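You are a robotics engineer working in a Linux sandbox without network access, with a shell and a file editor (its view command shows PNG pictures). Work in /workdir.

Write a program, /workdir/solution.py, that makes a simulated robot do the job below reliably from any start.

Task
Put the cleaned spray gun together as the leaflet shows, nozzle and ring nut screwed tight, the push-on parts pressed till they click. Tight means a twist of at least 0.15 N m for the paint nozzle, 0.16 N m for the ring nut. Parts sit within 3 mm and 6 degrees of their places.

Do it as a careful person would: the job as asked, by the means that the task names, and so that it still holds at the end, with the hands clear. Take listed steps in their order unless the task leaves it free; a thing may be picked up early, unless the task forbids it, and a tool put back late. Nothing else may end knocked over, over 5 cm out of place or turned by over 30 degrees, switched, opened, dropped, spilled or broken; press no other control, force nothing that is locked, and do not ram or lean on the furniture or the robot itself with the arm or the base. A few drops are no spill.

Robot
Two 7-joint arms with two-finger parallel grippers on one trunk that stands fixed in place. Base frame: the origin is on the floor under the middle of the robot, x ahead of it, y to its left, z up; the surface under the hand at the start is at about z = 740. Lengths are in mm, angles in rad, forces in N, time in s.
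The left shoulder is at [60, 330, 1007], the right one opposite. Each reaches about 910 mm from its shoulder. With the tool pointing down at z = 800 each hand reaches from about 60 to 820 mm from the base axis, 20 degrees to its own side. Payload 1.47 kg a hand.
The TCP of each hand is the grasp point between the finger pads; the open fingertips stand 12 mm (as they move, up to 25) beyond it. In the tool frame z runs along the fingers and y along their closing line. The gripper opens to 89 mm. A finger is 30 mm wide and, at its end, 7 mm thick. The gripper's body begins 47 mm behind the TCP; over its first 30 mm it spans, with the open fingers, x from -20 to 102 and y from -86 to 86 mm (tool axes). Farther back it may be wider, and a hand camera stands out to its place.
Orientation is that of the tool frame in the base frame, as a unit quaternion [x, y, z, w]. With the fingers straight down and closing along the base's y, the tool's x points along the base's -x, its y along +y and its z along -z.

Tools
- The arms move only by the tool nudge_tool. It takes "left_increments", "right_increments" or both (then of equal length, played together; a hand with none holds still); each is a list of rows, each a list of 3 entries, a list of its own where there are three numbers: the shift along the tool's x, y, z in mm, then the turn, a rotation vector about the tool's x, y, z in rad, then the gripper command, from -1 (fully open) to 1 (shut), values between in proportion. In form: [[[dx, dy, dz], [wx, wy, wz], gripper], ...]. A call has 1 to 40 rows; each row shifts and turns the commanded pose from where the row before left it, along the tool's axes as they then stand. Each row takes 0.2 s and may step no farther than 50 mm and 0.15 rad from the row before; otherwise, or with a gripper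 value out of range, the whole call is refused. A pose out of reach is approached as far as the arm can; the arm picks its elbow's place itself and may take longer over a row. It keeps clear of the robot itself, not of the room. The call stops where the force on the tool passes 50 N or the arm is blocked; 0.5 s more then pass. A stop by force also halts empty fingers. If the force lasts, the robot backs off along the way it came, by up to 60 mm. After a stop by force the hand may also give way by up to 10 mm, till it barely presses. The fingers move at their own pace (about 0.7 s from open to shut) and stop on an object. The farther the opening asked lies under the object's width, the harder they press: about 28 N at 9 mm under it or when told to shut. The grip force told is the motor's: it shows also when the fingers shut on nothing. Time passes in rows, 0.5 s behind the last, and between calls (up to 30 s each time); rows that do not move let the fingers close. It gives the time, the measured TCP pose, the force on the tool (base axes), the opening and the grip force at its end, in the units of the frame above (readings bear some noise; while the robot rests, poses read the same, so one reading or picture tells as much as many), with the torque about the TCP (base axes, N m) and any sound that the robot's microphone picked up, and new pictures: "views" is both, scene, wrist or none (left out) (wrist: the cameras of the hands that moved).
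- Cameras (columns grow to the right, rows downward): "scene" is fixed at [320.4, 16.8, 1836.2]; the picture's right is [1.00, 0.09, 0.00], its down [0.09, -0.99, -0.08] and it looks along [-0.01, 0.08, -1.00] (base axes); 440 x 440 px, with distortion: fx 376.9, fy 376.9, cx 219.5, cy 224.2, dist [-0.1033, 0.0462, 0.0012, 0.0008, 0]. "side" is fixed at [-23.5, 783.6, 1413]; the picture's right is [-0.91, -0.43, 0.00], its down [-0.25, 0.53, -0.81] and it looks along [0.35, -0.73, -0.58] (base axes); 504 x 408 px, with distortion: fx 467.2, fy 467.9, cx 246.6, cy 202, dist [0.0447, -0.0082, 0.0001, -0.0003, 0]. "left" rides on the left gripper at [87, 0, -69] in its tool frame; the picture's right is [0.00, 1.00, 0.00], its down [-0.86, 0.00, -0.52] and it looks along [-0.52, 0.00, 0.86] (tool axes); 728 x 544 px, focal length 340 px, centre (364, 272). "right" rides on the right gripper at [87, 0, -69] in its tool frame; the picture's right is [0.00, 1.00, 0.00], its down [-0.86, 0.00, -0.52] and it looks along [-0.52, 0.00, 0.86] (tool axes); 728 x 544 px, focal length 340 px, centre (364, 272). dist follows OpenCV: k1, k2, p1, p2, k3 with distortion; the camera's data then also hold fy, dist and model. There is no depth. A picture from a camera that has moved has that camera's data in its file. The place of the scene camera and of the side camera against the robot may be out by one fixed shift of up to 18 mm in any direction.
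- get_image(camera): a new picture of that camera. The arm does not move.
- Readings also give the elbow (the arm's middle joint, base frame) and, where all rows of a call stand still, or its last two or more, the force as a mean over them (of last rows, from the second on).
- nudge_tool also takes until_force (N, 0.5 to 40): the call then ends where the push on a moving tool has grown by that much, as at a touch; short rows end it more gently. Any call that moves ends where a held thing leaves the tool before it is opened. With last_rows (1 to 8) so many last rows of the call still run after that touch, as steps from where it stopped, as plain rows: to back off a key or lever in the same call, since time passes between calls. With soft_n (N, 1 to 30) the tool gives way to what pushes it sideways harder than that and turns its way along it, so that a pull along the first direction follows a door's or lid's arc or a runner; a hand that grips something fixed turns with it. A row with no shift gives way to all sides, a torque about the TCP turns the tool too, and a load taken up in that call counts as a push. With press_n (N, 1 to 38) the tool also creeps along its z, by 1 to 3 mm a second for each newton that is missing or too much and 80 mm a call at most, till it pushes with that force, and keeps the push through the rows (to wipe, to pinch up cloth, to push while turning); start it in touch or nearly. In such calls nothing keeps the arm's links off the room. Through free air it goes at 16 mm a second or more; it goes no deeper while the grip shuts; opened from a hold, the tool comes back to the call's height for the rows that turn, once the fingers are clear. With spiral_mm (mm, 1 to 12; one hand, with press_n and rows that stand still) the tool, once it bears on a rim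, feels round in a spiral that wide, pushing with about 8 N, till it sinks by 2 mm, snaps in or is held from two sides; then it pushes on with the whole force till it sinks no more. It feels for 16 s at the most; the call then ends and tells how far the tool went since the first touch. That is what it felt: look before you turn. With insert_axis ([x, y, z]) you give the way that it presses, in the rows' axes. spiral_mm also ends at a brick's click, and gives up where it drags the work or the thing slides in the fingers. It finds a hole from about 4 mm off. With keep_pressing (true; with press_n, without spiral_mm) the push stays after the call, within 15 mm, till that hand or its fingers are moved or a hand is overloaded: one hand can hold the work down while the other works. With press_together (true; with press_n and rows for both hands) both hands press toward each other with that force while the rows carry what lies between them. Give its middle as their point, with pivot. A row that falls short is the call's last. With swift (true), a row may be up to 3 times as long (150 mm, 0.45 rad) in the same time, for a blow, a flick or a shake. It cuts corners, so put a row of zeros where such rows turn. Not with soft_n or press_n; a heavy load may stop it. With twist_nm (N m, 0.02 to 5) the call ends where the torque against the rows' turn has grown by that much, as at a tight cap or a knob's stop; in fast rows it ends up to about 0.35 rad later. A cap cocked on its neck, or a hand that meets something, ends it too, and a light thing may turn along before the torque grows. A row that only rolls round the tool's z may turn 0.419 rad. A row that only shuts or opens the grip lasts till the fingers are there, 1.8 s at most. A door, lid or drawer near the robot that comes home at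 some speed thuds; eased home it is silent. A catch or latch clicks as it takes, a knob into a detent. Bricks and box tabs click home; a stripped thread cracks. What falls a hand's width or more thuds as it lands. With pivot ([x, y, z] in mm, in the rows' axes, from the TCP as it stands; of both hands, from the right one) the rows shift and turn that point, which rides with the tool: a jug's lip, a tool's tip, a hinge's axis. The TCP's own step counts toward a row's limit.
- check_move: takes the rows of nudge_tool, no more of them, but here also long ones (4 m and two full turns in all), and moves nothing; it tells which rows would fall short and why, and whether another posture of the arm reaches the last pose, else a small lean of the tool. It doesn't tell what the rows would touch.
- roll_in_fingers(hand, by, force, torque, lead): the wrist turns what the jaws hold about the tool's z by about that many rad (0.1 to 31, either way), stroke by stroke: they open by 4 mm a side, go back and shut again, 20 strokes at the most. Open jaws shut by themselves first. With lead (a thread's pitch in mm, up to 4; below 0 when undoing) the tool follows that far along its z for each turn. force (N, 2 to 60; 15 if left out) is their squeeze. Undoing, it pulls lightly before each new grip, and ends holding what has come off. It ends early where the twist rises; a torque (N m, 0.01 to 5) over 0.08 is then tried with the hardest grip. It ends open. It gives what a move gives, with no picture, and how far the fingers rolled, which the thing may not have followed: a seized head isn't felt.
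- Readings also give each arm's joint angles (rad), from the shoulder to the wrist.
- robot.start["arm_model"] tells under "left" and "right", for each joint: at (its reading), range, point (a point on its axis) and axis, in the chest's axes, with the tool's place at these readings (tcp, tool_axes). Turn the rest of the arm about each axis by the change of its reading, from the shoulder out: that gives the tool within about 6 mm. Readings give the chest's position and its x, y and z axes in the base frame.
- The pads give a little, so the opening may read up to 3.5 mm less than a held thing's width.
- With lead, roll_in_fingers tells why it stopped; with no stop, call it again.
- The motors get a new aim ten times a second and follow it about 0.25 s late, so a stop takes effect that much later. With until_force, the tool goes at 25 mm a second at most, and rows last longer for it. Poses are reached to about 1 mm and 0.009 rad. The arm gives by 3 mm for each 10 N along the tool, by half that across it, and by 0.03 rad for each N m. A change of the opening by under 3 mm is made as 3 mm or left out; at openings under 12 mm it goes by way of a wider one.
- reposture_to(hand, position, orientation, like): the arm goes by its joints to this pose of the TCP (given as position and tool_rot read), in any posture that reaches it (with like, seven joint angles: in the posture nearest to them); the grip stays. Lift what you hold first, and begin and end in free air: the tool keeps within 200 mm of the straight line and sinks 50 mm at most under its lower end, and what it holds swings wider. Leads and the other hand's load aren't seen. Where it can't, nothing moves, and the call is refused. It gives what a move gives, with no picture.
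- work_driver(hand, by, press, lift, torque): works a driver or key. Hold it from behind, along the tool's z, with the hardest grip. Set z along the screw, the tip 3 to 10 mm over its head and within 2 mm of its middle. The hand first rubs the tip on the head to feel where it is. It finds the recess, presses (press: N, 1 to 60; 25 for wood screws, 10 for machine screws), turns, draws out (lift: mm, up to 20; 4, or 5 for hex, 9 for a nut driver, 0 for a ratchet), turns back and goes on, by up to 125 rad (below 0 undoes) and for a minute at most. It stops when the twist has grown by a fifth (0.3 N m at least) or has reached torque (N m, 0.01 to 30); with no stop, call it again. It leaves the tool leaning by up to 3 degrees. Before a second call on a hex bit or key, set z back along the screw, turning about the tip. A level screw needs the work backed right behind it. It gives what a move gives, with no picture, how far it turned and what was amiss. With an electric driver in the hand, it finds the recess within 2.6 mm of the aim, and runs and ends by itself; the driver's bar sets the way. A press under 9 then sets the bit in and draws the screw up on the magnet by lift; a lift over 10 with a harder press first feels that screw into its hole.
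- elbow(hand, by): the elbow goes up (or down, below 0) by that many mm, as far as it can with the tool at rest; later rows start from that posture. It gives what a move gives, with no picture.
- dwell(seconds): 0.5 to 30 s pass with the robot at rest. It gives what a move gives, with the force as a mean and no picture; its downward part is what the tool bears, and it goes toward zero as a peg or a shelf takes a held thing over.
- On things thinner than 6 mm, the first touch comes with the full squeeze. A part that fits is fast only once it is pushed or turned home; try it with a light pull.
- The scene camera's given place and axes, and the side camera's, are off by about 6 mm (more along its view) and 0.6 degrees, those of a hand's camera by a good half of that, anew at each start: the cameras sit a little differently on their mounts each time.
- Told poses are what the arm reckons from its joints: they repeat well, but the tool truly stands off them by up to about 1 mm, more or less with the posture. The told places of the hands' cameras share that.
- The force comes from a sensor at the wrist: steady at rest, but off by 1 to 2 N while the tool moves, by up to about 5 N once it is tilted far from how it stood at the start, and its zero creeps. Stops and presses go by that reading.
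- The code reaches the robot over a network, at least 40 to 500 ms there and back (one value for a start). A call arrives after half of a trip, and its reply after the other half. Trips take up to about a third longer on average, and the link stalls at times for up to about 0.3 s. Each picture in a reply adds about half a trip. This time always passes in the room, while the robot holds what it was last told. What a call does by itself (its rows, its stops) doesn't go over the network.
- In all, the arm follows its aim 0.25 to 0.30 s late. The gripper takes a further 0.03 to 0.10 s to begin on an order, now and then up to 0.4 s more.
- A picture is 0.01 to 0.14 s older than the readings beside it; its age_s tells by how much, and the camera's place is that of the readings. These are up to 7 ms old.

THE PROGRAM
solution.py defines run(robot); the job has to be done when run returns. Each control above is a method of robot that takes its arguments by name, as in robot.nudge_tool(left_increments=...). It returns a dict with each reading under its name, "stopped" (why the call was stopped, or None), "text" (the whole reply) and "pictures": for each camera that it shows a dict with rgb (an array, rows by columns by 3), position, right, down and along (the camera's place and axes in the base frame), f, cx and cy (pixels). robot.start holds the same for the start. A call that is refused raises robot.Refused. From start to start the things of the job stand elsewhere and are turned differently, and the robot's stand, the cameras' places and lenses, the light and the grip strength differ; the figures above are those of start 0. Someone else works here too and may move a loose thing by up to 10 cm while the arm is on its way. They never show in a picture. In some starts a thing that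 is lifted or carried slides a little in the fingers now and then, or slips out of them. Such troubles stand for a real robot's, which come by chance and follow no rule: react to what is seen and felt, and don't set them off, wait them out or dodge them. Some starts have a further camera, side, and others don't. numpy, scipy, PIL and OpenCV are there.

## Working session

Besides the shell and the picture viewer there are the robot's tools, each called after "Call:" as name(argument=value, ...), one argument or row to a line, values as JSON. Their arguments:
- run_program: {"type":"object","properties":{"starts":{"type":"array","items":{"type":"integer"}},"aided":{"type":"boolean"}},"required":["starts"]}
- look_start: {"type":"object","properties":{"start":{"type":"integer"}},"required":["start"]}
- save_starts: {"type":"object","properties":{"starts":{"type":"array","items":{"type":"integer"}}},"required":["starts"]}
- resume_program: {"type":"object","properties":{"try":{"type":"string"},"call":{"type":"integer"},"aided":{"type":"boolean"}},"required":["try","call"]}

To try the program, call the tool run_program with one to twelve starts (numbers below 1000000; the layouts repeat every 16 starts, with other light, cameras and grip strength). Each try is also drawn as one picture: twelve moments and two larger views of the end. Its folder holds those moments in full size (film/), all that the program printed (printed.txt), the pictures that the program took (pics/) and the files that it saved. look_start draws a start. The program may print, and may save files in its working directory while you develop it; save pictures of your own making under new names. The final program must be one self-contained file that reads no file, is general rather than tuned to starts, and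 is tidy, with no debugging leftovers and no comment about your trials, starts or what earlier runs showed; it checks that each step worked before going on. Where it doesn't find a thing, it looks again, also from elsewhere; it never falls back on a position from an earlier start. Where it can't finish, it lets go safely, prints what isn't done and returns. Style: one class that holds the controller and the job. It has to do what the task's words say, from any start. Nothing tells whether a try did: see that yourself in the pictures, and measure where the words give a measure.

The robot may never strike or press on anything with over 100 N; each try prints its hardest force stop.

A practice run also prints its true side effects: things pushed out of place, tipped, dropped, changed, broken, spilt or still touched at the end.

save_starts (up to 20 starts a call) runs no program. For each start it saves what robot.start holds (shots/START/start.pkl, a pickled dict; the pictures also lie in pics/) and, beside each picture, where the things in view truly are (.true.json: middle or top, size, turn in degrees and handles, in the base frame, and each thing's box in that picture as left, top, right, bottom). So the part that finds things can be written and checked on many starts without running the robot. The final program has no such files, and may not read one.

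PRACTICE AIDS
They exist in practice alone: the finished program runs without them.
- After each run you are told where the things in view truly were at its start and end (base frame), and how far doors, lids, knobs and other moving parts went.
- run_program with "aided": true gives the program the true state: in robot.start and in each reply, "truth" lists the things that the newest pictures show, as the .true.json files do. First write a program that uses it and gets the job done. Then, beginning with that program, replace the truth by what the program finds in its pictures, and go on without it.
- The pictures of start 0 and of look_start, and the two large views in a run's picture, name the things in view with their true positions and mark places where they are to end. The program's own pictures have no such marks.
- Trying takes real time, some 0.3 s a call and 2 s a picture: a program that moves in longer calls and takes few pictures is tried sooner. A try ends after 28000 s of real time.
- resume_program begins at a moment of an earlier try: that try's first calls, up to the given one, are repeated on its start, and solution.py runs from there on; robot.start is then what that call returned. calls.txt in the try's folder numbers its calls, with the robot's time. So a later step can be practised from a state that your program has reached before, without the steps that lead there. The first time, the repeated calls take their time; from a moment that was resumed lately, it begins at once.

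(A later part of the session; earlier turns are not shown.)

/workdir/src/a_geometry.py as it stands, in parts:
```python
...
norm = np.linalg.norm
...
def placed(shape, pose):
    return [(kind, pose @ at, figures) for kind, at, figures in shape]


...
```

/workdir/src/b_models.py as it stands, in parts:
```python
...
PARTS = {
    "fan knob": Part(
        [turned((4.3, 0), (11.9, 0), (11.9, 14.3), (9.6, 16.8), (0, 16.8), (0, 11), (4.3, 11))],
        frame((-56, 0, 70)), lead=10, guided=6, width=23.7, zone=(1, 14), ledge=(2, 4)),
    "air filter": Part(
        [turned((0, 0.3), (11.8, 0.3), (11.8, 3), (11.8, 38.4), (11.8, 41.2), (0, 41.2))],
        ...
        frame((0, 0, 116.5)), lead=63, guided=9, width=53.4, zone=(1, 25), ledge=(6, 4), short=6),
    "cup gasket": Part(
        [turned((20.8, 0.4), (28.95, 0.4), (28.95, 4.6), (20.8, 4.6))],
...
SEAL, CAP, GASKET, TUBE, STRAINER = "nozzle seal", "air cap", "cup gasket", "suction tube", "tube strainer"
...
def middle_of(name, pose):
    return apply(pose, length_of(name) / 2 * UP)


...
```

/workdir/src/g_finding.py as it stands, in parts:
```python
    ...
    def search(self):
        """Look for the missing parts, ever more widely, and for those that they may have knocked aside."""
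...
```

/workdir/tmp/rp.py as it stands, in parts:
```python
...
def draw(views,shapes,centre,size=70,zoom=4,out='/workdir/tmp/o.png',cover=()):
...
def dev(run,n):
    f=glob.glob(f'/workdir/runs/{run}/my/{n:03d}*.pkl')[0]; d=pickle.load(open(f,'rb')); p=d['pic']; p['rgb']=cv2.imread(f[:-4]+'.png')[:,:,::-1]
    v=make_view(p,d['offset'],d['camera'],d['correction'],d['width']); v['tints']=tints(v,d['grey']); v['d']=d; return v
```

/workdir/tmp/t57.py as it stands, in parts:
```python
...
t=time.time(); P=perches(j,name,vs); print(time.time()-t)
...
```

```bash
cd /workdir; for s in 110 112; do echo "== $s"; grep -v "watch\|track" runs/081_start$s/log.txt | sed -n '/===== cup gasket/,/===== suction/p' | awk '/^look/{n=substr($3,4,3);next} /^move .* True|^grip/{next} {print n,$0}' | sed -e 's/  */ /g' -e 's/; the commanded.*//' -e 's/cup gasket//' -e 's/the force on the tool changed by as much as was asked/F/' | grep -v ">> nudge_tool stopped in row.*F$" | cut -c1-140 | head -75; done
```

```text
== 110
 =====  t=998 real=874
 CHECKPOINT gasket 491 1000.6
 plan  right direct True lean 0 az 0 held [-0. -2.5 49.58] [0. 1. 0.] 0.3s
168 CMP located  err [ 0.97 -1.1 0.68] tilt est 91.0 true 90.0
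169 CMP gripped w=4.8 s0=0.46  err [ 1.55 -0.21 0.69] tilt est 91.0 true 89.0
170 SLID [-0.37 0.09 -1.53] 1.5 deg
170 CMP held w=4.8 s0=0.46  err [1.6 0.13 1.92] tilt est 91.1 true 89.0
170 >> nudge_tool stopped in row 8 (right hand): the held thing left the tool
170 move right False [476.54 -43.89 889.2 ] [ 0.06 -0.18 -0.47] [ 0.2 -0.8 -0.2] stopped in row 8 (right hand): the held thing left the tool
170 SETBACK  the hand was stopped on its way
172 TRUE seat miss [ 18.85 -31.47 -59.67] tilt 61 yaw -101.0
172 seat  score -0.21 height -1.1 tilt 3.1 [-0. 0.11] yaw 0.0
174 TRUE seat miss [ 18.85 -31.47 -59.67] tilt 61 yaw -101.0
174 seat  score -0.23 height -0.7 tilt 3.8 [0.01 0.46] yaw 0.0
174 SEARCH ['']
177 candidate  0.00 [ -0.11 -73.53 100.12] [ 0. -1. -0.07]
177 candidate  0.00 [ 48.47 -277.02 35. ] [ 0. -1. 0.]
177 candidate  0.92 [ 20.13 -107.07 41.11] [ 0.87 -0.09 0.49]
177 plan  right direct True lean 41 az -88 held [ 0. 2.5 49.58] [ 0. -1. 0.] 1.8s
180 CMP located  err [ 1.52 -1.16 0.9 ] tilt est 60.3 true 61.0
181 CMP gripped w=5.2 s0=0.62  err [ 1.84 -0.64 1.41] tilt est 60.7 true 61.0
182 SLID [ 0.34 0.18 -0.64] 0.6 deg
182 CMP held w=4.8 s0=0.62  err [ 1.45 -0.96 1.73] tilt est 60.6 true 61.0
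183 CMP held w=4.8 s0=0.62  err [ 0.63 -1.78 0.43] tilt est 90.3 true 91.0
184 CMP held w=4.8 s0=0.62  err [ 0.24 -2.59 -0.08] tilt est 90.0 true 91.0
185 SLID [-6.67 -9.34 12.63] 2.3 deg
185 CMP held w=5.2 s0=0.62  err [ 7.7 -7.84 -11.96] tilt est 87.7 true 84.0
185 >> nudge_tool the right tool went since the first touch: [1.9, 0.1, -1.3] | stopped in row 2 (right hand): it sank and bears again, or i
186 CMP held w=5.2 s0=0.62  err [ 7.85 -8.2 -12.22] tilt est 87.5 true 84.0
186 inserted to 17.1 of 9.2 [-0.8 -2.2 1. ]
186 SETBACK  it doesn't go on
187 SLID [0.08 0.97 0.66] 0.3 deg
187 CMP held w=5.2 s0=0.62  err [ 7.17 -7.95 -13.09] tilt est 87.5 true 85.0
188 CMP held w=5.2 s0=0.62  err [ 8.75 -7.82 -12.65] tilt est 90.1 true 88.0
189 CMP held w=5.2 s0=0.62  err [ 8.13 -7.36 -12.1 ] tilt est 89.5 true 87.0
190 SLID [ 0.8 -1.77 -0.77] 0.7 deg
190 CMP held w=5.2 s0=0.62  err [ 8.04 -7.89 -11.27] tilt est 89.2 true 85.0
191 SLID [ 1.2 -2.57 -2.53] 1.3 deg
191 CMP held w=5.2 s0=0.62  err [ 6.62 -8.62 -9.99] tilt est 89.1 true 83.0
192 SLID [-0.09 -0.96 -1.65] 0.7 deg
192 CMP held w=5.6 s0=0.62  err [ 6.64 -5.76 -8.8 ] tilt est 89.9 true 76.0
192 move right False [465.87 -12.49 897.7 ] [-0.09 -3.67 -0.76] [ 0.2 -1.1 -0.1] {'until_force': 7} stopped in row 11 (right hand): F
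193 SETBACK  it isn't in the fingers
195 TRUE seat miss [-169.15 -126.47 -71.67] tilt 90 yaw -177.0
195 seat  score -0.21 height -1.2 tilt 2.5 [-0.02 0.09] yaw 0.0
197 TRUE seat miss [-169.15 -126.47 -71.67] tilt 90 yaw -177.0
197 seat  score -0.25 height 1.4 tilt 1.5 [ 0.01 -0.35] yaw -0.0
197 SEARCH ['']
200 candidate  0.00 [ -0.46 -76. 99.39] [-0.02 -1. -0.02]
200 candidate  0.00 [ 48.47 -277.02 35. ] [ 0. -1. 0.]
200 candidate  0.60 [-166.95 -198.08 28.96] [-0.12 -0.99 0.01]
200 plan  left direct True lean 1 az -7 held [-0. -2.5 49.58] [0. 1. 0.] 2.1s
202 SETBACK  something has been moved
203 SEARCH ['']
206 candidate  0.51 [-166.67 -204.41 34.87] [-0.11 -0.99 0.03]
206 candidate  0.00 [ 48.47 -277.02 35. ] [ 0. -1. 0.]
206 candidate  1.00 [-167. -201.41 28.88] [ 0.05 -1. -0.01]
206 plan  left direct True lean 1 az 3 held [-0. -2.5 49.58] [0. 1. 0.] 1.7s
209 CMP located  err [ 1.26 -0.4 0.67] tilt est 91.1 true 90.0
210 CMP gripped w=5.2 s0=0.46  err [ 1.14 -0.54 0.66] tilt est 90.9 true 90.0
211 CMP held w=5.2 s0=0.46  err [ 0.69 -0.09 0.59] tilt est 91.0 true 90.0
212 CMP held w=4.8 s0=0.46  err [ 0.69 -0.2 1.2 ] tilt est 89.9 true 91.0
213 CMP held w=4.8 s0=0.46  err [ 0.91 -0.14 0.2 ] tilt est 90.4 true 91.0
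214 SLID [0.3 0.77 0.61] 2.5 deg
214 CMP held w=5.2 s0=0.46  err [1.72 0.29 0.34] tilt est 89.7 true 95.0
214 inserted to 8.5 of 9.2 [-0.1 -3.3 -0.8]
215 TRUE seat miss [-1.15 -7.47 -1.67] tilt 90 yaw -180.0
215 seat  score 0.59 height 8.0 tilt 0.2 [ 0.04 -0.02] yaw 0.0
216 move left False [476.18 -30.83 856.83] [ 0.16 -2.22 -0.45] [-0.1 -0.5 -0.1] {'until_force': 2.5} stopped in row 19 (left hand): F
216 pushed 0.6 [ 11.4 -34.9 -10.4] False
217 move left False [476.18 -30.83 856.83] [ 0.32 -2.1 0.2 ] [ 0.5 -0.6 0.1] {'until_force': 2.5} stopped in row 19 (left hand): F
217 pushed 0.6 [ 11.7 -34.7 -10.5] False
218 TRUE seat miss [-1.15 0.53 -1.67] tilt 90 yaw -180.0
218 seat  score 0.58 height 0.3 tilt 0.8 [-0.23 -0.19] yaw -0.0
219 TRUE seat miss [-1.15 0.53 -1.67] tilt 90 yaw -180.0
== 112
 =====  t=1028 real=890
 CHECKPOINT gasket 542 1030.2
 plan  right direct True lean 0 az -0 held [-0. -2.5 49.58] [0. 1. 0.] 1.1s
171 CMP located  err [0.04 0.08 0.98] tilt est 90.3 true 90.0
172 CMP gripped w=5.0 s0=0.43  err [1.45 0.87 0.98] tilt est 90.0 true 91.0
173 SLID [ 1.24 -0.61 -1.14] 0.6 deg
173 CMP held w=5.0 s0=0.43  err [1.93 1.41 2.32] tilt est 90.5 true 91.0
174 CMP held w=5.0 s0=0.43  err [1.97 0.89 2.09] tilt est 90.6 true 91.0
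175 CMP held w=5.0 s0=0.43  err [1.87 0.92 2.36] tilt est 89.8 true 91.0
176 SLID [-6.75 8.22 4.86] 2.6 deg
176 CMP held w=5.0 s0=0.43  err [-4.56 -4.55 -2.61] tilt est 87.8 true 84.0
176 >> nudge_tool the right tool went since the first touch: [-4.6, 0.5, 1.3]
177 SLID [ 0.39 -6.63 6.36] 1.7 deg
177 CMP held w=4.7 s0=0.43  err [-8.32 0.48 -8.69] tilt est 88.3 true 88.0
177 inserted to 8.7 of 9.2 [ -0.7 -11.4 -1.2]
177 move right False [419.58 -34.5 892.39] [0.37 6.42 0.11] [-0.2 2.6 -8.7] [0.096, 0.101, 0.62, 2.175, -0.103, 0.878, 0.785]
177 SETBACK  it doesn't go on
178 SLID [ 0.1 -1.71 -0.28] 0.7 deg
178 CMP held w=5.0 s0=0.43  err [-8.2 -1.89 -8.46] tilt est 89.9 true 98.0
178 >> nudge_tool stopped in row 4 (right hand): the held thing left the tool
178 move right False [437.64 -41.52 899.76] [ 0.69 -0.77 3.18] [ 0.9 0.1 -0.2] stopped in row 4 (right hand): the held thing left the tool
178 SETBACK  the hand was stopped on its way
180 TRUE seat miss [-11.5 -75.87 -76.99] tilt 129 yaw 140.0
180 seat  score -0.14 height -1.4 tilt 2.6 [-0.01 0.09] yaw -0.0
182 TRUE seat miss [-11.5 -75.87 -76.99] tilt 129 yaw 140.0
182 seat  score -0.25 height -1.5 tilt 2.9 [-0.01 0.07] yaw 0.0
182 SEARCH ['']
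185 candidate  0.00 [ 0.09 -72.49 99.82] [ 0.01 -1. -0.05]
185 candidate  0.00 [ 48.53 -277.01 35. ] [ 0. -1. 0.]
185 candidate  0.45 [ -10.95 -148.2 26.88] [-0.04 -0.91 0.42]
185 candidate  0.93 [ -10.65 -149.28 23.13] [-0.08 -0.77 0.63]
185 plan  right direct False lean 57 az 11 held [-0. -2.5 49.58] [0. 1. 0.] 2.6s
188 CMP located  err [0.94 1.44 0.73] tilt est 51.2 true 129.0
189 CMP gripped w=4.7 s0=0.60  err [1.24 1.31 1.2 ] tilt est 51.3 true 129.0
189 >> nudge_tool stopped in row 9 (right hand): the held thing left the tool
189 move right False [346.68 -34.54 846.95] [ 0.95 -1.23 -0.24] [ 1.3 -0.4 -0.5] stopped in row 9 (right hand): the held thing left the tool
189 SETBACK  it can't be lifted
190 SEARCH ['']
193 candidate  0.22 [ -27.08 -139.8 80.43] [-0.13 -0.76 0.64]
193 candidate  0.00 [ 48.53 -277.01 35. ] [ 0. -1. 0.]
193 candidate  0.97 [ -42.39 -138.13 13.04] [-0.35 -0.22 0.91]
193 unreachable left [([298.0, -52.0, 970.0], np.float64(-120.0)), ([298.0, -52.0, 789.0], np.float64(-120.0)), ([252.0, -72.0, 821.0], np.f
193 unreachable right [([277.0, -44.0, 970.0], np.float64(-180.0)), ([277.0, -44.0, 773.0], np.float64(-180.0)), ([225.0, -44.0, 803.0], np.
193 unreachable left [([298.0, -52.0, 970.0], np.float64(-120.0)), ([298.0, -52.0, 789.0], np.float64(-120.0)), ([252.0, -72.0, 821.0], np.f
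193 unreachable right [([277.0, -44.0, 970.0], np.float64(-180.0)), ([277.0, -44.0, 777.0], np.float64(-180.0)), ([230.0, -44.0, 814.0], np.
193 unreachable left [([277.0, -44.0, 970.0], np.float64(-180.0)), ([277.0, -44.0, 773.0], np.float64(-180.0)), ([225.0, -44.0, 803.0], np.f
193 unreachable left [([277.0, -44.0, 970.0], np.float64(-180.0)), ([277.0, -44.0, 773.0], np.float64(-180.0)), ([225.0, -44.0, 803.0], np.f
193 unreachable left [([277.0, -44.0, 970.0], np.float64(-180.0)), ([277.0, -44.0, 773.0], np.float64(-180.0)), ([225.0, -44.0, 803.0], np.f
193 unreachable left [([298.0, -52.0, 970.0], np.float64(-120.0)), ([298.0, -52.0, 789.0], np.float64(-120.0)), ([252.0, -72.0, 821.0], np.f
193 unreachable left [([277.0, -44.0, 970.0], np.float64(-180.0)), ([277.0, -44.0, 773.0], np.float64(-180.0)), ([225.0, -44.0, 803.0], np.f
193 unreachable right [([277.0, -44.0, 970.0], np.float64(-180.0)), ([277.0, -44.0, 773.0], np.float64(-180.0)), ([225.0, -44.0, 803.0], np.
193 unreachable right [([277.0, -44.0, 970.0], np.float64(-180.0)), ([277.0, -44.0, 773.0], np.float64(-180.0)), ([225.0, -44.0, 803.0], np.
193 unreachable right [([277.0, -44.0, 970.0], np.float64(-180.0)), ([277.0, -44.0, 777.0], np.float64(-180.0)), ([230.0, -44.0, 814.0], np.
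193 unreachable right [([277.0, -44.0, 970.0], np.float64(-180.0)), ([277.0, -44.0, 773.0], np.float64(-180.0)), ([225.0, -44.0, 803.0], np.
193 unreachable right [([277.0, -44.0, 970.0], np.float64(-180.0)), ([277.0, -44.0, 777.0], np.float64(-180.0)), ([230.0, -44.0, 814.0], np.
193 plan: none 10.9s
196 move right False [392.53 -59.88 766.99] [ 0.63 -0.04 16.74] [ 0.9 0.2 -0.1] {'until_force': 2} stopped in row 27 (right hand): F
196 pressing [0.7 0.5 3.1] -12.003571625681388 [-41.57 -17.22 0. ]
196 SEARCH ['']
199 candidate  0.38 [ -65.63 -165.91 6.28] [-0.11 -0.07 0.99]
199 candidate  0.00 [ 48.53 -277.01 35. ] [ 0. -1. 0.]
199 candidate  0.98 [ -55.52 -165.85 10.62] [-0.17 -0.27 0.95]
199 plan  left direct False lean 21 az -136 held [-12.96 24.7 28.66] [ 0.62 0. -0.79] 2.6s
203 CMP located  err [0.81 1.35 0.32] tilt est 17.6 true 162.0
204 CMP gripped w=8.6 s0=0.60  err [ 0.01 1.06 -0.22] tilt est 17.7 true 162.0
205 CMP held w=8.6 s0=0.60  err [-0.04 1.39 -0.38] tilt est 17.7 true 162.0
206 CMP held w=8.6 s0=0.60  err [0.2 1.68 0.5 ] tilt est 89.9 true 92.0
206 move left False [301.38 -49.03 772.18] [ 0.6 -0.6 13.36] [-0.3 -0.3 -0.5] {'until_force': 3} stopped in row 19 (left hand): F
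206 SEARCH ['']
209 candidate  0.20 [-128.4 -96.88 28.97] [-0.71 -0.7 0.02]
209 candidate  0.00 [ 48.53 -277.01 35. ] [ 0. -1. 0.]
209 candidate  1.14 [-108.96 -86.03 1.9 ] [-0. -0. 1.]
209 plan  left direct False lean 38 az -30 held [-12.96 24.7 28.66] [ 0.62 0. -0.79] 1.7s
212 move left False [322.45 0.55 764.13] [ 0.42 -0.37 4.99] [-0.8 -0.8 0.6] {'until_force': 2} stopped in row 5 (left hand): F
213 CMP located  err [0.54 1.44 0.87] tilt est 0.0 true 180.0
```

```bash
cd /workdir; cat > tmp/t89.py <<'EOF'
exec(open('/workdir/tmp/rp.py').read())
vs=[dev('081_start110',184),dev('081_start110',185),dev('081_start110',214),dev('081_start112',175),dev('081_start112',176),dev('081_start112',177)]
ims=[]
for v in vs:
    d=v['d']; pose=v['tool']@d['held'][1]
    draw([v],[placed(PARTS[GASKET].shape,pose)],middle_of(GASKET,pose),size=110,zoom=2)
    ims.append(cv2.imread('/workdir/tmp/o.png'))
cv2.imwrite('/workdir/tmp/o.png',np.vstack([np.hstack(ims[:3]),np.hstack(ims[3:])]))
EOF
python3 tmp/t89.py; sed -n '/^def slide/,/^def fit/p' src/c_vision.py; sed -n '/^def fit/,/^def [a-e g-z]/p' src/c_vision.py
```

```text
def slide(shape, pose, view, reach, plane=UP, cover=()):
    """Slide a shape, square to a direction, to where its outline suits the view best."""
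    points, pixels, normals, weights = outline(view, placed(shape, pose), cover, 4.0)
    if len(points) < 6:
        return pose, -1.0
    shift, score = best_shift(view, pixels, normals, weights, reach)
    centre, eye = points.mean(0), view["pose"][:3, 3]
    ray = view["pose"][:3, :3] @ np.append((project(view, centre)[0] + shift - view["centre"]) / view["f"], 1)
    return shifted(pose, eye + ray * ((centre - eye) @ plane) / (ray @ plane) - centre), score


def stand_on_table(shape, guesses, view):
    """The pose on the table, near one of the guesses, that suits a view from above best, and its support."""
    fits = []
    for pose, _ in sorted((slide(shape, guess, view, 30) for guess in guesses), key=lambda item: -item[1])[:4]:
        pose = slide(shape, pose, view, 8)[0]
        pose = fit(shape, pose, [view], (20, 20, 3, 0.01, 0.01, 0.3), reaches=(6, 6, 4, 3, 2))
        fits.append((pose, support(shape, pose, [view])[0]))
    return max(fits, key=lambda item: item[1], default=(None, 0.0))


def sweep(shape, pose, views, reach, cover=()):
    """Slide a shape along the table to where its outline suits all the views best."""
    steps = np.arange(-reach, reach + 0.1, 1.25)
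    offsets = np.stack(np.meshgrid(steps, steps, 0), -1).reshape(-1, 3)
    total, amount = np.zeros(len(offsets)), 1e-9
    for view in views:
        points, pixels, normals, weights = outline(view, placed(shape, pose), cover, 4.0)
        if len(points):
            shifts = project(view, points.mean(0) + offsets)[0] - project(view, points.mean(0))[0]
            total += agreement(view, pixels + shifts[:, None], normals, weights) * weights.sum()
            amount += weights.sum()
    return shifted(pose, offsets[total.argmax()]), total.max() / amount


def onto_level(view, pixels, height):
    """Where the rays through the pixels meet a level plane."""
    rays = np.concatenate([(pixels - view["centre"]) / view["f"], np.ones(np.shape(pixels)[:-1] + (1,))], -1)
    rays, eye = rays @ view["pose"][:3, :3].T, view["pose"][:3, 3]
    return eye + rays * (height - eye[2]) / np.minimum(rays[..., 2:], -1e-3)


def tints(view, grey):
    """The picture as hue, saturation, brightness and contrast, against the table's grey."""
    hue, saturation, brightness = cv2.split(cv2.cvtColor(view["rgb"] / grey, cv2.COLOR_RGB2HSV))
    pale = brightness * (saturation < 0.25)
    detail = cv2.morphologyEx(brightness, cv2.MORPH_TOPHAT, np.ones((15, 15))) * (pale > 0.6)
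    contrast = cv2.dilate(np.maximum(detail, pale - 1.1), np.ones((3, 3)))
    return np.dstack([(hue + 60) % 360 - 60, saturation, brightness, contrast])


def tinted(view, tint, pixels):
    """Which of the pixels have a colour."""
    low, high = np.transpose(tint)
    columns, rows = np.clip(np.round(pixels).astype(int), 0, np.array(view["rgb"].shape[1::-1]) - 1).T
    values = view["tints"][rows, columns]
    return ((values >= low) & (values <= high)).all(1)


def overlap(name, pose, views, cover):
    """How well a part's silhouette coincides with the patch of its colour, from 0 to 1."""
    shape, both, either = placed(COLLAR if name == STRAINER else PARTS[name].shape, pose), 0, 1
    for view in views:
        corners, eye = project(view, apply(pose, skin(name)))[0], view["pose"][:3, 3]
        spans = [np.linspace(low - 8, high + 8, 30) for low, high in zip(corners.min(0), corners.max(0))]
        pixels = np.stack(np.meshgrid(*spans), -1).reshape(-1, 2)
        pixels = pixels[in_sight(view, onto_level(view, pixels, middle_of(name, pose)[2]), cover)]
        behind = onto_level(view, pixels, TABLE_HEIGHT - 5)
        inside, coloured = hidden(shape, behind, eye), tinted(view, TINTS[name], pixels)
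        if name == STRAINER and (eye - middle_of(name, pose)) @ pose[:3, 2] > 0:
            inside &= ~hidden(placed(MESH, pose), behind, eye)
        both, either = both + (inside & coloured).sum(), either + (inside | coloured).sum()
    return both / either


def colour_share(name, pose, views, cover):
    """How much of a part that is in sight has its colour, from 0 to 1."""
    points, tint = apply(pose, skin(name))[::3], PALE if TINTS[name] is GREY else TINTS[name]
    found = [tinted(view, tint, project(view, points[in_sight(view, points, cover)])[0]) for view in views]
    return sum(map(np.sum, found)) / (sum(map(len, found)) + 1)


def askew(name, seat, views):
    """The poses, tilted over its seat, that put most of a part on its colour."""
    middle = frame(length_of(name) / 2 * UP)
    points, found = skin(name)[::len(skin(name)) // 70], []
    for tilt, slope in product(radians(np.arange(7, 64, 7)), circle(24)):
        pose = seat @ middle @ frame(turn=tilt * np.cross(UP, slope)) @ inv(middle)
        offsets = [aside * slope + up * UP for aside in (-4, -2, 0, 2, 4, 6) for up in range(2, 32, 2)] @ seat[:3, :3].T
        moved = (apply(pose, points) + offsets[:, None]).reshape(-1, 3)
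        hits = sum(tinted(view, TINTS[name], project(view, moved)[0]) for view in views)
        shares = hits.reshape(len(offsets), -1).mean(1)
        found.append((shares.max(), shifted(pose, offsets[shares.argmax()])))
    return [pose for _, pose in sorted(found, key=lambda item: -item[0])[:5]]


def horns_found(pose, views):
    """The air cap's pose, turned about its axis to where the views show its horns."""
    return max(spun(pose, 10)[:18], key=lambda turned_pose: support(PARTS[CAP].shape[1:], turned_pose, views)[0])


def right_way_round(name, pose, last, views):
    """The pose, reversed if the part's dark band is at the other end.

    A part whose ends look alike is taken to be upright, to lie much as it last did, or to have toppled over.
    """
    poses = pose, reversed_pose(name, pose)
    if name in ENDS_ALIKE:
        away = (middle_of(name, pose) - middle_of(name, last)) * (1, 1, 0)
        return poses[int(pose[:3, 2] @ (3 * UP + 2 * last[:3, 2] + away / (norm(away) + 10)) < 0)]
    if name not in DARK_BAND:
        return pose
    bands = np.array([apply(way, DARK_BAND[name] * UP) for way in poses])
    shade = np.zeros(2)
    for view in views:
        if in_sight(view, bands).all():
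            sight = view["pose"][:3, 3] - bands
            sight -= np.outer(sight @ pose[:3, 2], pose[:3, 2])
            facing = bands + sight / norm(sight, axis=1)[:, None] * PARTS[name].width / 2
            shade += sample(view["rgb"], project(view, facing)[0])[:, 1]
    return poses[shade.argmin()]


def teal_spots(view):
    """The places on the table under the two largest patches of the gun's colour."""
    red, green, blue = view["rgb"].transpose(2, 0, 1)
    teal = ((green > 1.4 * red + 8) & (blue > 1.3 * red + 8) & (green > 0.75 * blue)).astype(np.uint8)
    _, _, stats, centres = cv2.connectedComponentsWithStats(cv2.dilate(teal, np.ones((5, 5), np.uint8)))
    largest = 1 + np.argsort(-stats[1:, cv2.CC_STAT_AREA])[:2]
    return onto_level(view, centres[largest], TABLE_HEIGHT + 70) - 70 * UP


def peaks(shares, blur, span, least):
    """Flat indices of the highest peaks in an array that reach a share of the very highest."""
    shares = gaussian_filter(shares, blur, mode="mirror")
    found = np.flatnonzero((shares == maximum_filter(shares, span)) & (shares > max(0.004, least * shares.max())))
    return found[np.argsort(-shares.ravel()[found])[:8]]


def hand_eye(sightings, gun):
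    """The camera's correction and the gun's pose that best explain (told camera, gun as seen) pairs."""
    middle = frame((0, 0, 110))

    def misses(x):
        errors = [inv(gun @ frame(x[6:9], x[9:]) @ middle) @ told @ frame(x[:3], x[3:6]) @ seen @ middle
                  for told, seen in sightings]
        return np.concatenate([np.append(error[:3, 3], 120 * turn_of(error)) for error in errors]
                              + [0.05 * x[:3], 20 * x[3:6]])

    x = least_squares(misses, np.zeros(12), loss="soft_l1", f_scale=0.3, x_scale=([1] * 3 + [0.01] * 3) * 2).x
    found = gun @ frame(x[6:9], x[9:]) @ middle
    return frame(x[:3], x[3:6]), frame(found[:3, 3], turn_of(found) * UP) @ inv(middle)
def fit(shape, pose, views, leeway, cover=(), reaches=(4, 3, 2, 1.5, 1.5), axes=np.eye(3), expected=None):
    """Move a shape's pose till its edges lie on those in the views.

    leeway: how far, along and about the axes, the pose may plausibly lie from the expected one (mm, rad).
    """
    expected = pose if expected is None else expected
    middle = np.mean([apply(at, bounds(kind, figures).mean(0)) for kind, at, figures in shape[:1]], 0)
    stiffness = 1 / np.array(leeway, float) ** 2
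    for reach in reaches:
        centre = apply(pose, middle)
        rows, misses, weights = [], [], []
        for view in views:
            points, pixels, normals, weight = outline(view, placed(shape, pose), cover)
            if len(points) < 8:
                continue
            offset, clearness = nearest_edges(view, pixels, normals, reach)
            camera = view["pose"][:3, :3]
            depth = project(view, points)[1][:, None]
            pull = (view["f"] * normals @ camera[:, :2].T
                    - np.outer(((pixels - view["centre"]) * normals).sum(1), camera[:, 2])) / depth
            rows.append(np.hstack([pull @ axes, np.cross(points - centre, pull) @ axes]))
            misses.append(offset)
            weights.append(weight * clearness)
        if not rows:
            break
        rows, misses, weights = np.vstack(rows), np.concatenate(misses), np.concatenate(weights)
        gone = np.concatenate([(centre - apply(expected, middle)) @ axes, turn_of(pose @ inv(expected)) @ axes])
        change = np.zeros(6)
        for _ in range(5):
            trust = weights / (1 + ((misses - rows @ change) / (0.3 * reach)) ** 2) / (0.5 + 0.5 * reach)
            change = np.linalg.solve(rows.T @ (rows * trust[:, None]) + np.diag(stiffness),
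                                     rows.T @ (trust * misses) - stiffness * gone)
        pose = frame(centre + axes @ change[:3], axes @ change[3:]) @ shifted(pose, -centre)
    return pose


def support(shape, pose, views, cover=()):
```

View /workdir/tmp/o.png

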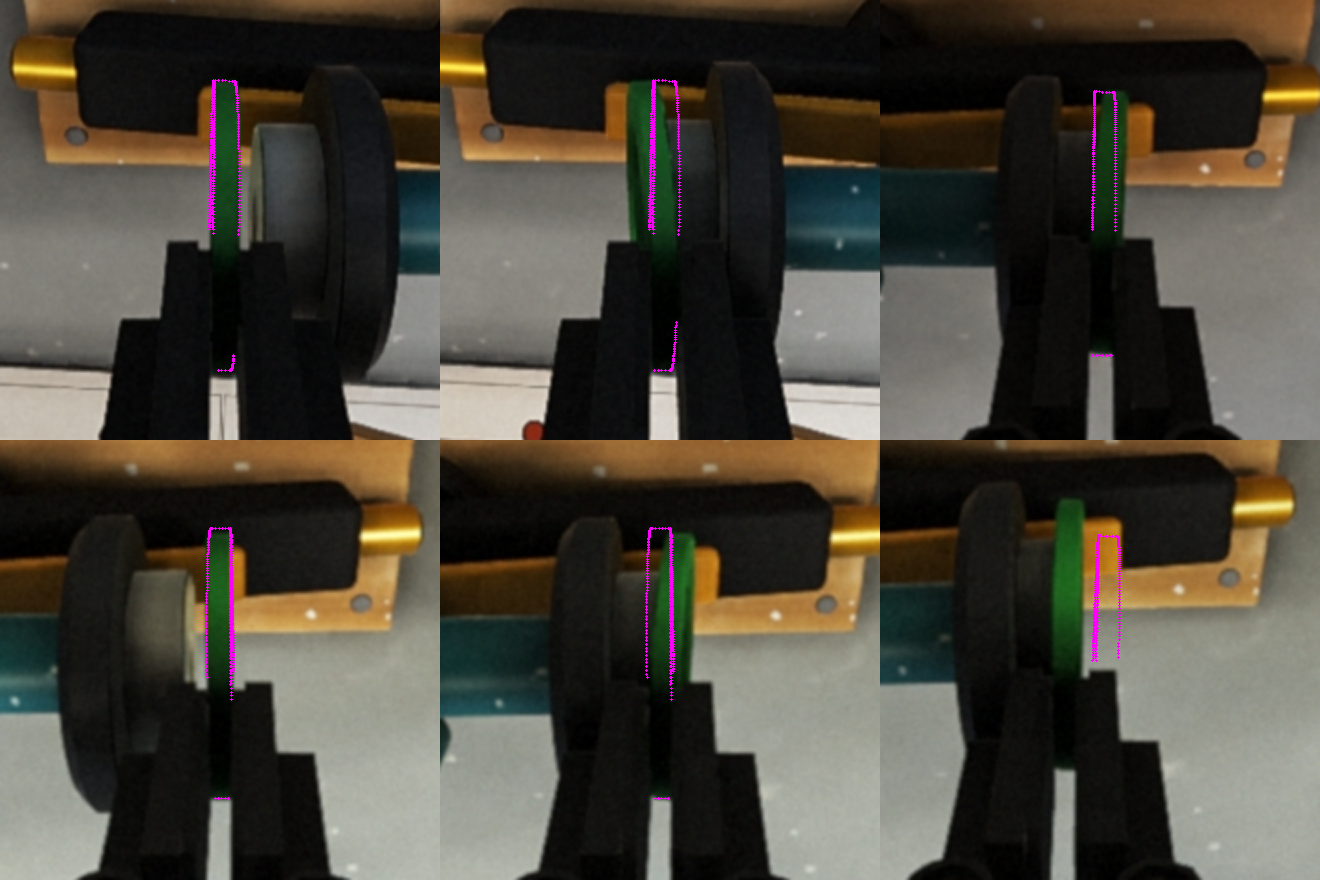

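```bash
cd /workdir; cat > tmp/t90.py <<'EOF'
import glob,re,numpy as np,collections
np.set_printoptions(suppress=True,precision=1)
num=lambda s:np.array([float(x) for x in re.findall(r'-?\d+\.?\d*',s)])
R=collections.defaultdict(list)
for d in sorted(glob.glob('/workdir/runs/0[5-8]*_start*')):
    try: L=open(d+'/log.txt').read().split('\n')
    except: continue
    prev=None;slid=None;where='';tr=''
    for l in L:
        if l.startswith('look'): where=l.split('_',1)[1].split(' ')[0]
        if 'track stayed' in l: tr=l.split('stayed')[1]
        if 'SLID' in l: slid=num(l)
        m=re.search(r'CMP (gripped|held) w=\S+ s0=\S+ (.*) err \[(.*)\] tilt est (\S+) true (\S+)',l)
        if m:
            e=num(m[3])
            if slid is not None and prev is not None and m[1]=='held': R[m[2]].append((np.linalg.norm(slid[:3]),slid[3],np.linalg.norm(e-prev),where.rsplit('_',1)[0],d[-12:],tr,slid[:3]))
            slid=None;prev=e
for n,v in R.items():
    print(n,len(v))
    if 'gasket' in n:
        for x in sorted(v,key=lambda x:x[0]): 
            if x[3]!='insert': print('  %.1f %.1fdeg derr %.1f'%x[:3],*x[3:])
EOF
python3 tmp/t90.py | cut -c1-120 | awk 'NR%1==0' | head -120
```

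```text
cup gasket 81
  0.2 0.5deg derr 1.1 pick /055_start55  0.55 score 0.64 [-0.1 -0.2 -0.1]
  0.3 1.3deg derr 0.7 pick /074_start86  0.59 score 0.67 [ 0.   0.2 -0.2]
  0.3 2.2deg derr 0.4 pick /064_start68  0.41 score 0.71 [-0.2  0.2 -0.1]
  0.3 1.7deg derr 1.4 pick /064_start66  0.50 score 0.64 [-0.3  0.1 -0. ]
  0.4 0.2deg derr 1.4 pick 076_start105  0.56 score 0.70 [ 0.1 -0.3 -0. ]
  0.4 1.3deg derr 0.4 pick /072_start84  0.61 score 0.71 [-0.3  0.1 -0.1]
  0.4 1.6deg derr 0.5 regroup 076_start101  0.29 score 0.37 [-0.2 -0.1  0.3]
  0.4 1.4deg derr 0.3 pick /074_start90  0.60 score 0.68 [-0.3  0.2 -0.1]
  0.4 1.4deg derr 0.6 line_up /074_start92  0.40 score 0.54 [ 0.2  0.1 -0.3]
  0.4 1.9deg derr 0.9 pick /063_start55  0.59 score 0.70 [-0.3  0.2  0.2]
  0.4 1.8deg derr 0.8 pick /065_start71  0.23 score 0.63 [-0.3  0.   0.3]
  0.5 0.7deg derr 1.1 line_up /065_start69  0.59 score 0.67 [ 0.3  0.3 -0.2]
  0.5 0.9deg derr 0.4 pick /074_start91  0.49 score 0.65 [-0.1  0.5  0. ]
  0.5 2.7deg derr 5.1 lay_down 076_start101  0.56 score 0.63 [-0.4 -0.  -0.2]
  0.5 0.4deg derr 12.1 line_up /058_start55  0.09 score 0.19 [-0.3 -0.2 -0.3]
  0.5 0.8deg derr 1.0 pick /059_start59  0.42 score 0.58 [-0.5  0.   0.1]
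  0.5 0.2deg derr 1.1 pick /067_start75  0.51 score 0.58 [ 0.1  0.1 -0.4]
  0.5 3.0deg derr 3.6 lay_down /067_start77  0.46 score 0.53 [-0.   0.  -0.5]
  0.5 1.0deg derr 0.7 pick /052_start55  0.55 score 0.65 [-0.5  0.  -0.1]
  0.5 1.2deg derr 1.0 pick /064_start62  0.54 score 0.69 [ 0.2  0.4 -0.2]
  0.5 1.4deg derr 1.7 pick /065_start70  0.57 score 0.70 [-0.5  0.1  0. ]
  0.6 0.5deg derr 2.7 line_up /072_start84  0.58 score 0.65 [-0.4  0.4  0.1]
  0.6 2.1deg derr 1.2 pick /065_start73  0.43 score 0.67 [-0.5  0.1  0.1]
  0.6 1.1deg derr 0.8 pick /074_start93  0.52 score 0.62 [ 0.4 -0.5  0.1]
  0.6 1.5deg derr 0.8 take 081_start113  0.60 score 0.68 [-0.3 -0.5 -0.1]
  0.6 1.2deg derr 0.4 pick /067_start76  0.48 score 0.64 [-0.5  0.3 -0.2]
  0.6 1.9deg derr 1.0 pick /074_start87  0.46 score 0.71 [-0.6  0.   0.2]
  0.6 0.1deg derr 0.4 line_up /074_start89  0.63 score 0.70 [-0.6 -0.1 -0.2]
  0.6 0.3deg derr 2.8 lay_down 076_start101  0.50 score 0.60 [-0.6 -0.1 -0.2]
  0.6 1.1deg derr 0.8 pick /067_start80  0.69 score 0.76 [-0.6 -0.   0.2]
  0.7 1.2deg derr 1.3 pick /074_start88  0.38 score 0.74 [ 0.5 -0.2 -0.4]
  0.7 1.8deg derr 12.5 line_up /062_start59  0.31 score 0.39 [-0.6  0.3 -0.2]
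  0.7 1.5deg derr 1.4 pick /062_start59  0.60 score 0.68 [-0.2 -0.5  0.5]
  0.7 0.6deg derr 0.6 take 081_start110  0.60 score 0.71 [ 0.3  0.2 -0.6]
  0.8 1.4deg derr 0.7 pick /064_start64  0.55 score 0.70 [ 0.5  0.3 -0.5]
  0.8 1.4deg derr 1.1 line_up /062_start59  0.39 score 0.47 [-0.5  0.2 -0.6]
  0.9 1.9deg derr 2.1 lay_down /053_start55  0.49 score 0.69 [-0.7 -0.4  0.4]
  1.1 1.5deg derr 1.0 regroup /062_start59  0.26 score 0.37 [ 0.7  0.7 -0.4]
  1.1 0.5deg derr 8.1 line_up /072_start84  0.27 score 0.36 [-0.5 -0.1 -0.9]
  1.2 1.3deg derr 1.3 regroup /072_start82  0.21 score 0.27 [-0.8 -0.4 -0.8]
  1.2 0.3deg derr 1.1 regroup 081_start110  0.08 score 0.47 [0.1 1.  0.7]
  1.2 3.2deg derr 2.3 pick /053_start55  0.24 score 0.55 [ 1.1  0.1 -0.4]
  1.2 2.4deg derr 2.2 lay_down /065_start73  0.51 score 0.59 [ 0.4 -0.7 -1. ]
  1.2 0.5deg derr 1.1 pick /065_start74  0.47 score 0.61 [ 0.7 -0.8 -0.7]
  1.3 5.0deg derr 2.2 lay_down /065_start71  0.52 score 0.60 [ 0.3 -0.5 -1.1]
  1.6 0.6deg derr 1.8 lay_down 079_start104  0.37 score 0.54 [ 0.2 -0.3  1.5]
  1.6 1.5deg derr 1.3 take 081_start110  0.49 score 0.66 [-0.4  0.1 -1.5]
  1.6 1.1deg derr 1.9 take 081_start108  0.57 score 0.69 [-0.1  0.5 -1.5]
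  1.7 0.7deg derr 2.4 regroup 081_start112  -0.05 score 0.33 [ 0.1 -1.7 -0.3]
  1.8 0.6deg derr 1.5 take 081_start112  0.58 score 0.64 [ 1.2 -0.6 -1.1]
  1.9 0.7deg derr 3.1 line_up 081_start110  0.25 score 0.57 [-0.1 -1.  -1.6]
  2.0 3.6deg derr 0.4 pick /061_start59  0.43 score 0.70 [-1.7 -0.3  1. ]
  2.1 0.7deg derr 1.0 line_up 081_start110  0.23 score 0.60 [ 0.8 -1.8 -0.8]
  2.2 0.5deg derr 1.6 pick 076_start101  0.44 score 0.70 [-1.9 -0.2  1.1]
  2.2 1.4deg derr 2.7 lay_down /061_start59  0.51 score 0.62 [-1.4 -0.2  1.7]
  2.9 5.2deg derr 7.3 lay_down 081_start112  0.22 score 0.28 [-1.7 -1.2  2. ]
  3.8 1.3deg derr 2.0 line_up 081_start110  0.07 score 0.51 [ 1.2 -2.6 -2.5]
  9.7 0.7deg derr 10.1 line_up /067_start77  0.22 score 0.42 [-8.3 -5.  -0.9]
  12.0 1.1deg derr 11.5 regroup 081_start112  0.05 score 0.45 [ -0.9  -2.9 -11.6]
suction tube 11
valve spring 81
valve stem 35
paint nozzle 30
air cap 12
air filter 34
ring nut 7
air baffle 12
fan knob 9
filter cover 15
nozzle seal 24
tube strainer 2
```

```bash
cd /workdir; ls runs/081_start108/my | grep "gasket.*png" | tr '\n' ' '; cat > tmp/t89.py <<'EOF'
exec(open('/workdir/tmp/rp.py').read())
ims=[]
for run,n in (('081_start110',169),('081_start112',172),('081_start108',int(sys.argv[1]))):
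  a,b,c=dev(run,n),dev(run,n+1),dev(run,n+2)
  h0,h1=b['d']['held'],c['d']['held']
  print(run,[middle_of(GASKET,h[i]) for h in (h0,h1) for i in (1,2)])
  row=[]
  for v,h in ((a,h0),(b,h1)):
    pose=v['tool']@h[2]
    draw([v],[placed(PARTS[GASKET].shape,v['tool']@h0[2]),placed(PARTS[GASKET].shape,v['tool']@h1[2])],middle_of(GASKET,pose),size=85,zoom=4)
    row.append(cv2.imread('/workdir/tmp/o.png')[:,230:450])
  ims+=row
cv2.imwrite('/workdir/tmp/o.png',np.hstack(ims))
EOF
n=$(ls runs/081_start108/my | grep "close_on_gasket.png" | cut -c1-3); python3 tmp/t89.py $n
```

```text
160_overlook_gasket.png 161_approach_gasket.png 162_approach_gasket.png 163_close_on_gasket.png 164_take_gasket.png 165_line_up_gasket.png 166_line_up_gasket.png 167_insert_gasket.png 168_check_seat_gasket.png 169_press_gasket.png 170_check_seat_gasket.png 081_start110 [array([ 0.25, -0.48, 50.06]), array([ 0.31, -0.54, 50.08]), array([-0.18, -0.39, 48.53]), array([-0.12, -0.45, 48.55])]
081_start112 [array([ 0.47, -0.13, 50.  ]), array([ 0.51, -0.16, 49.99]), array([ 1.73, -0.74, 48.88]), array([ 1.77, -0.77, 48.87])]
081_start108 [array([ 0.73, -0.19, 48.65]), array([ 1.2 , -0.28, 47.74]), array([ 0.62,  0.28, 47.12]), array([ 1.11,  0.17, 46.21])]
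```

View /workdir/tmp/o.png

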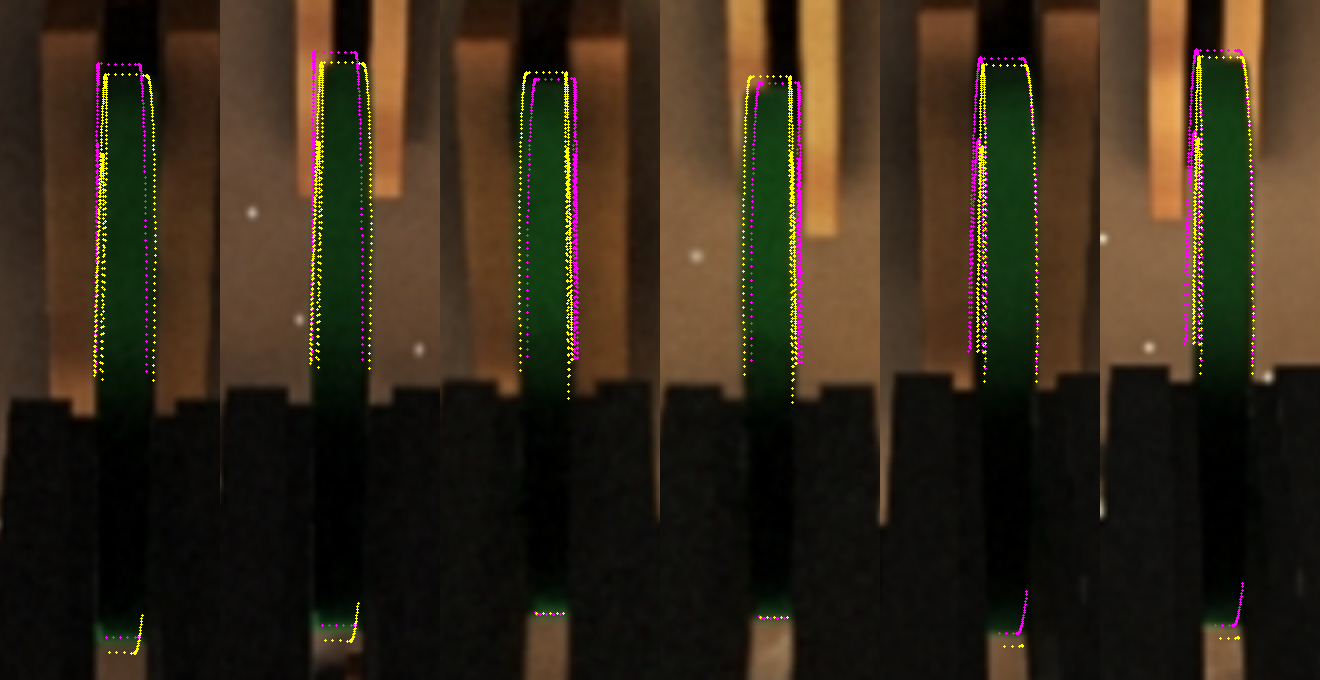

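```bash
cd /workdir; cat > tmp/t91.py <<'EOF'
import glob,re,collections
C=collections.Counter();N=collections.Counter();S=collections.defaultdict(list);tot=0
for d in sorted(glob.glob('/workdir/runs/0[4-8]*_start*')):
    try: t=open(d+'/log.txt').read()
    except: continue
    if 'DROP' in t or 'drop ' in t or 'gun [' not in t: continue
    tot+=1
    for sec in t.split('===== ')[1:]:
        name=' '.join(sec.split()[:2])
        N[name]+=sec.count('CMP gripped')
        k=len(re.findall(r'>> nudge_tool.*left the tool',sec)); C[name]+=k
        if k: S[d.split('start')[1]+'/'+d.split('/')[-1][:3]].append(name.split()[1]+str(k))
print(tot); print({n:(C[n],N[n]) for n in N}); print(dict(S))
EOF
python3 tmp/t91.py
```

```text
59
{'fan knob': (0, 59), 'air filter': (2, 62), 'filter cover': (0, 59), 'valve spring': (2, 63), 'valve stem': (2, 60), 'nozzle seal': (31, 52), 'paint nozzle': (4, 86), 'air baffle': (1, 58), 'air cap': (1, 56), 'ring nut': (1, 56), 'cup gasket': (11, 80), 'suction tube': (0, 50), 'tube strainer': (0, 52)}
{'32/043': ['seal1'], '34/043': ['seal2', 'nozzle1', 'gasket1'], '36/043': ['gasket1'], '37/043': ['seal1'], '36/044': ['seal1'], '37/044': ['filter1', 'seal1'], '39/044': ['seal1'], '24/045': ['seal1'], '43/045': ['seal1'], '41/046': ['seal2'], '42/046': ['seal1'], '47/046': ['seal1'], '48/046': ['seal1'], '56/048': ['nozzle1'], '60/048': ['filter1', 'seal1'], '61/064': ['seal1'], '62/064': ['seal1'], '63/064': ['seal1'], '65/064': ['seal1'], '66/064': ['seal1'], '86/074': ['seal1', 'cap1'], '87/074': ['spring1', 'seal1'], '88/074': ['spring1', 'seal1'], '89/074': ['stem2', 'seal2', 'gasket1'], '90/074': ['seal1'], '92/074': ['seal1'], '101/076': ['seal1', 'nut1', 'gasket3'], '104/076': ['nozzle2'], '105/076': ['seal1', 'gasket1'], '109/081':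 ['seal1'], '110/081': ['gasket2'], '111/081': ['seal1'], '112/081': ['baffle1', 'gasket2']}
```

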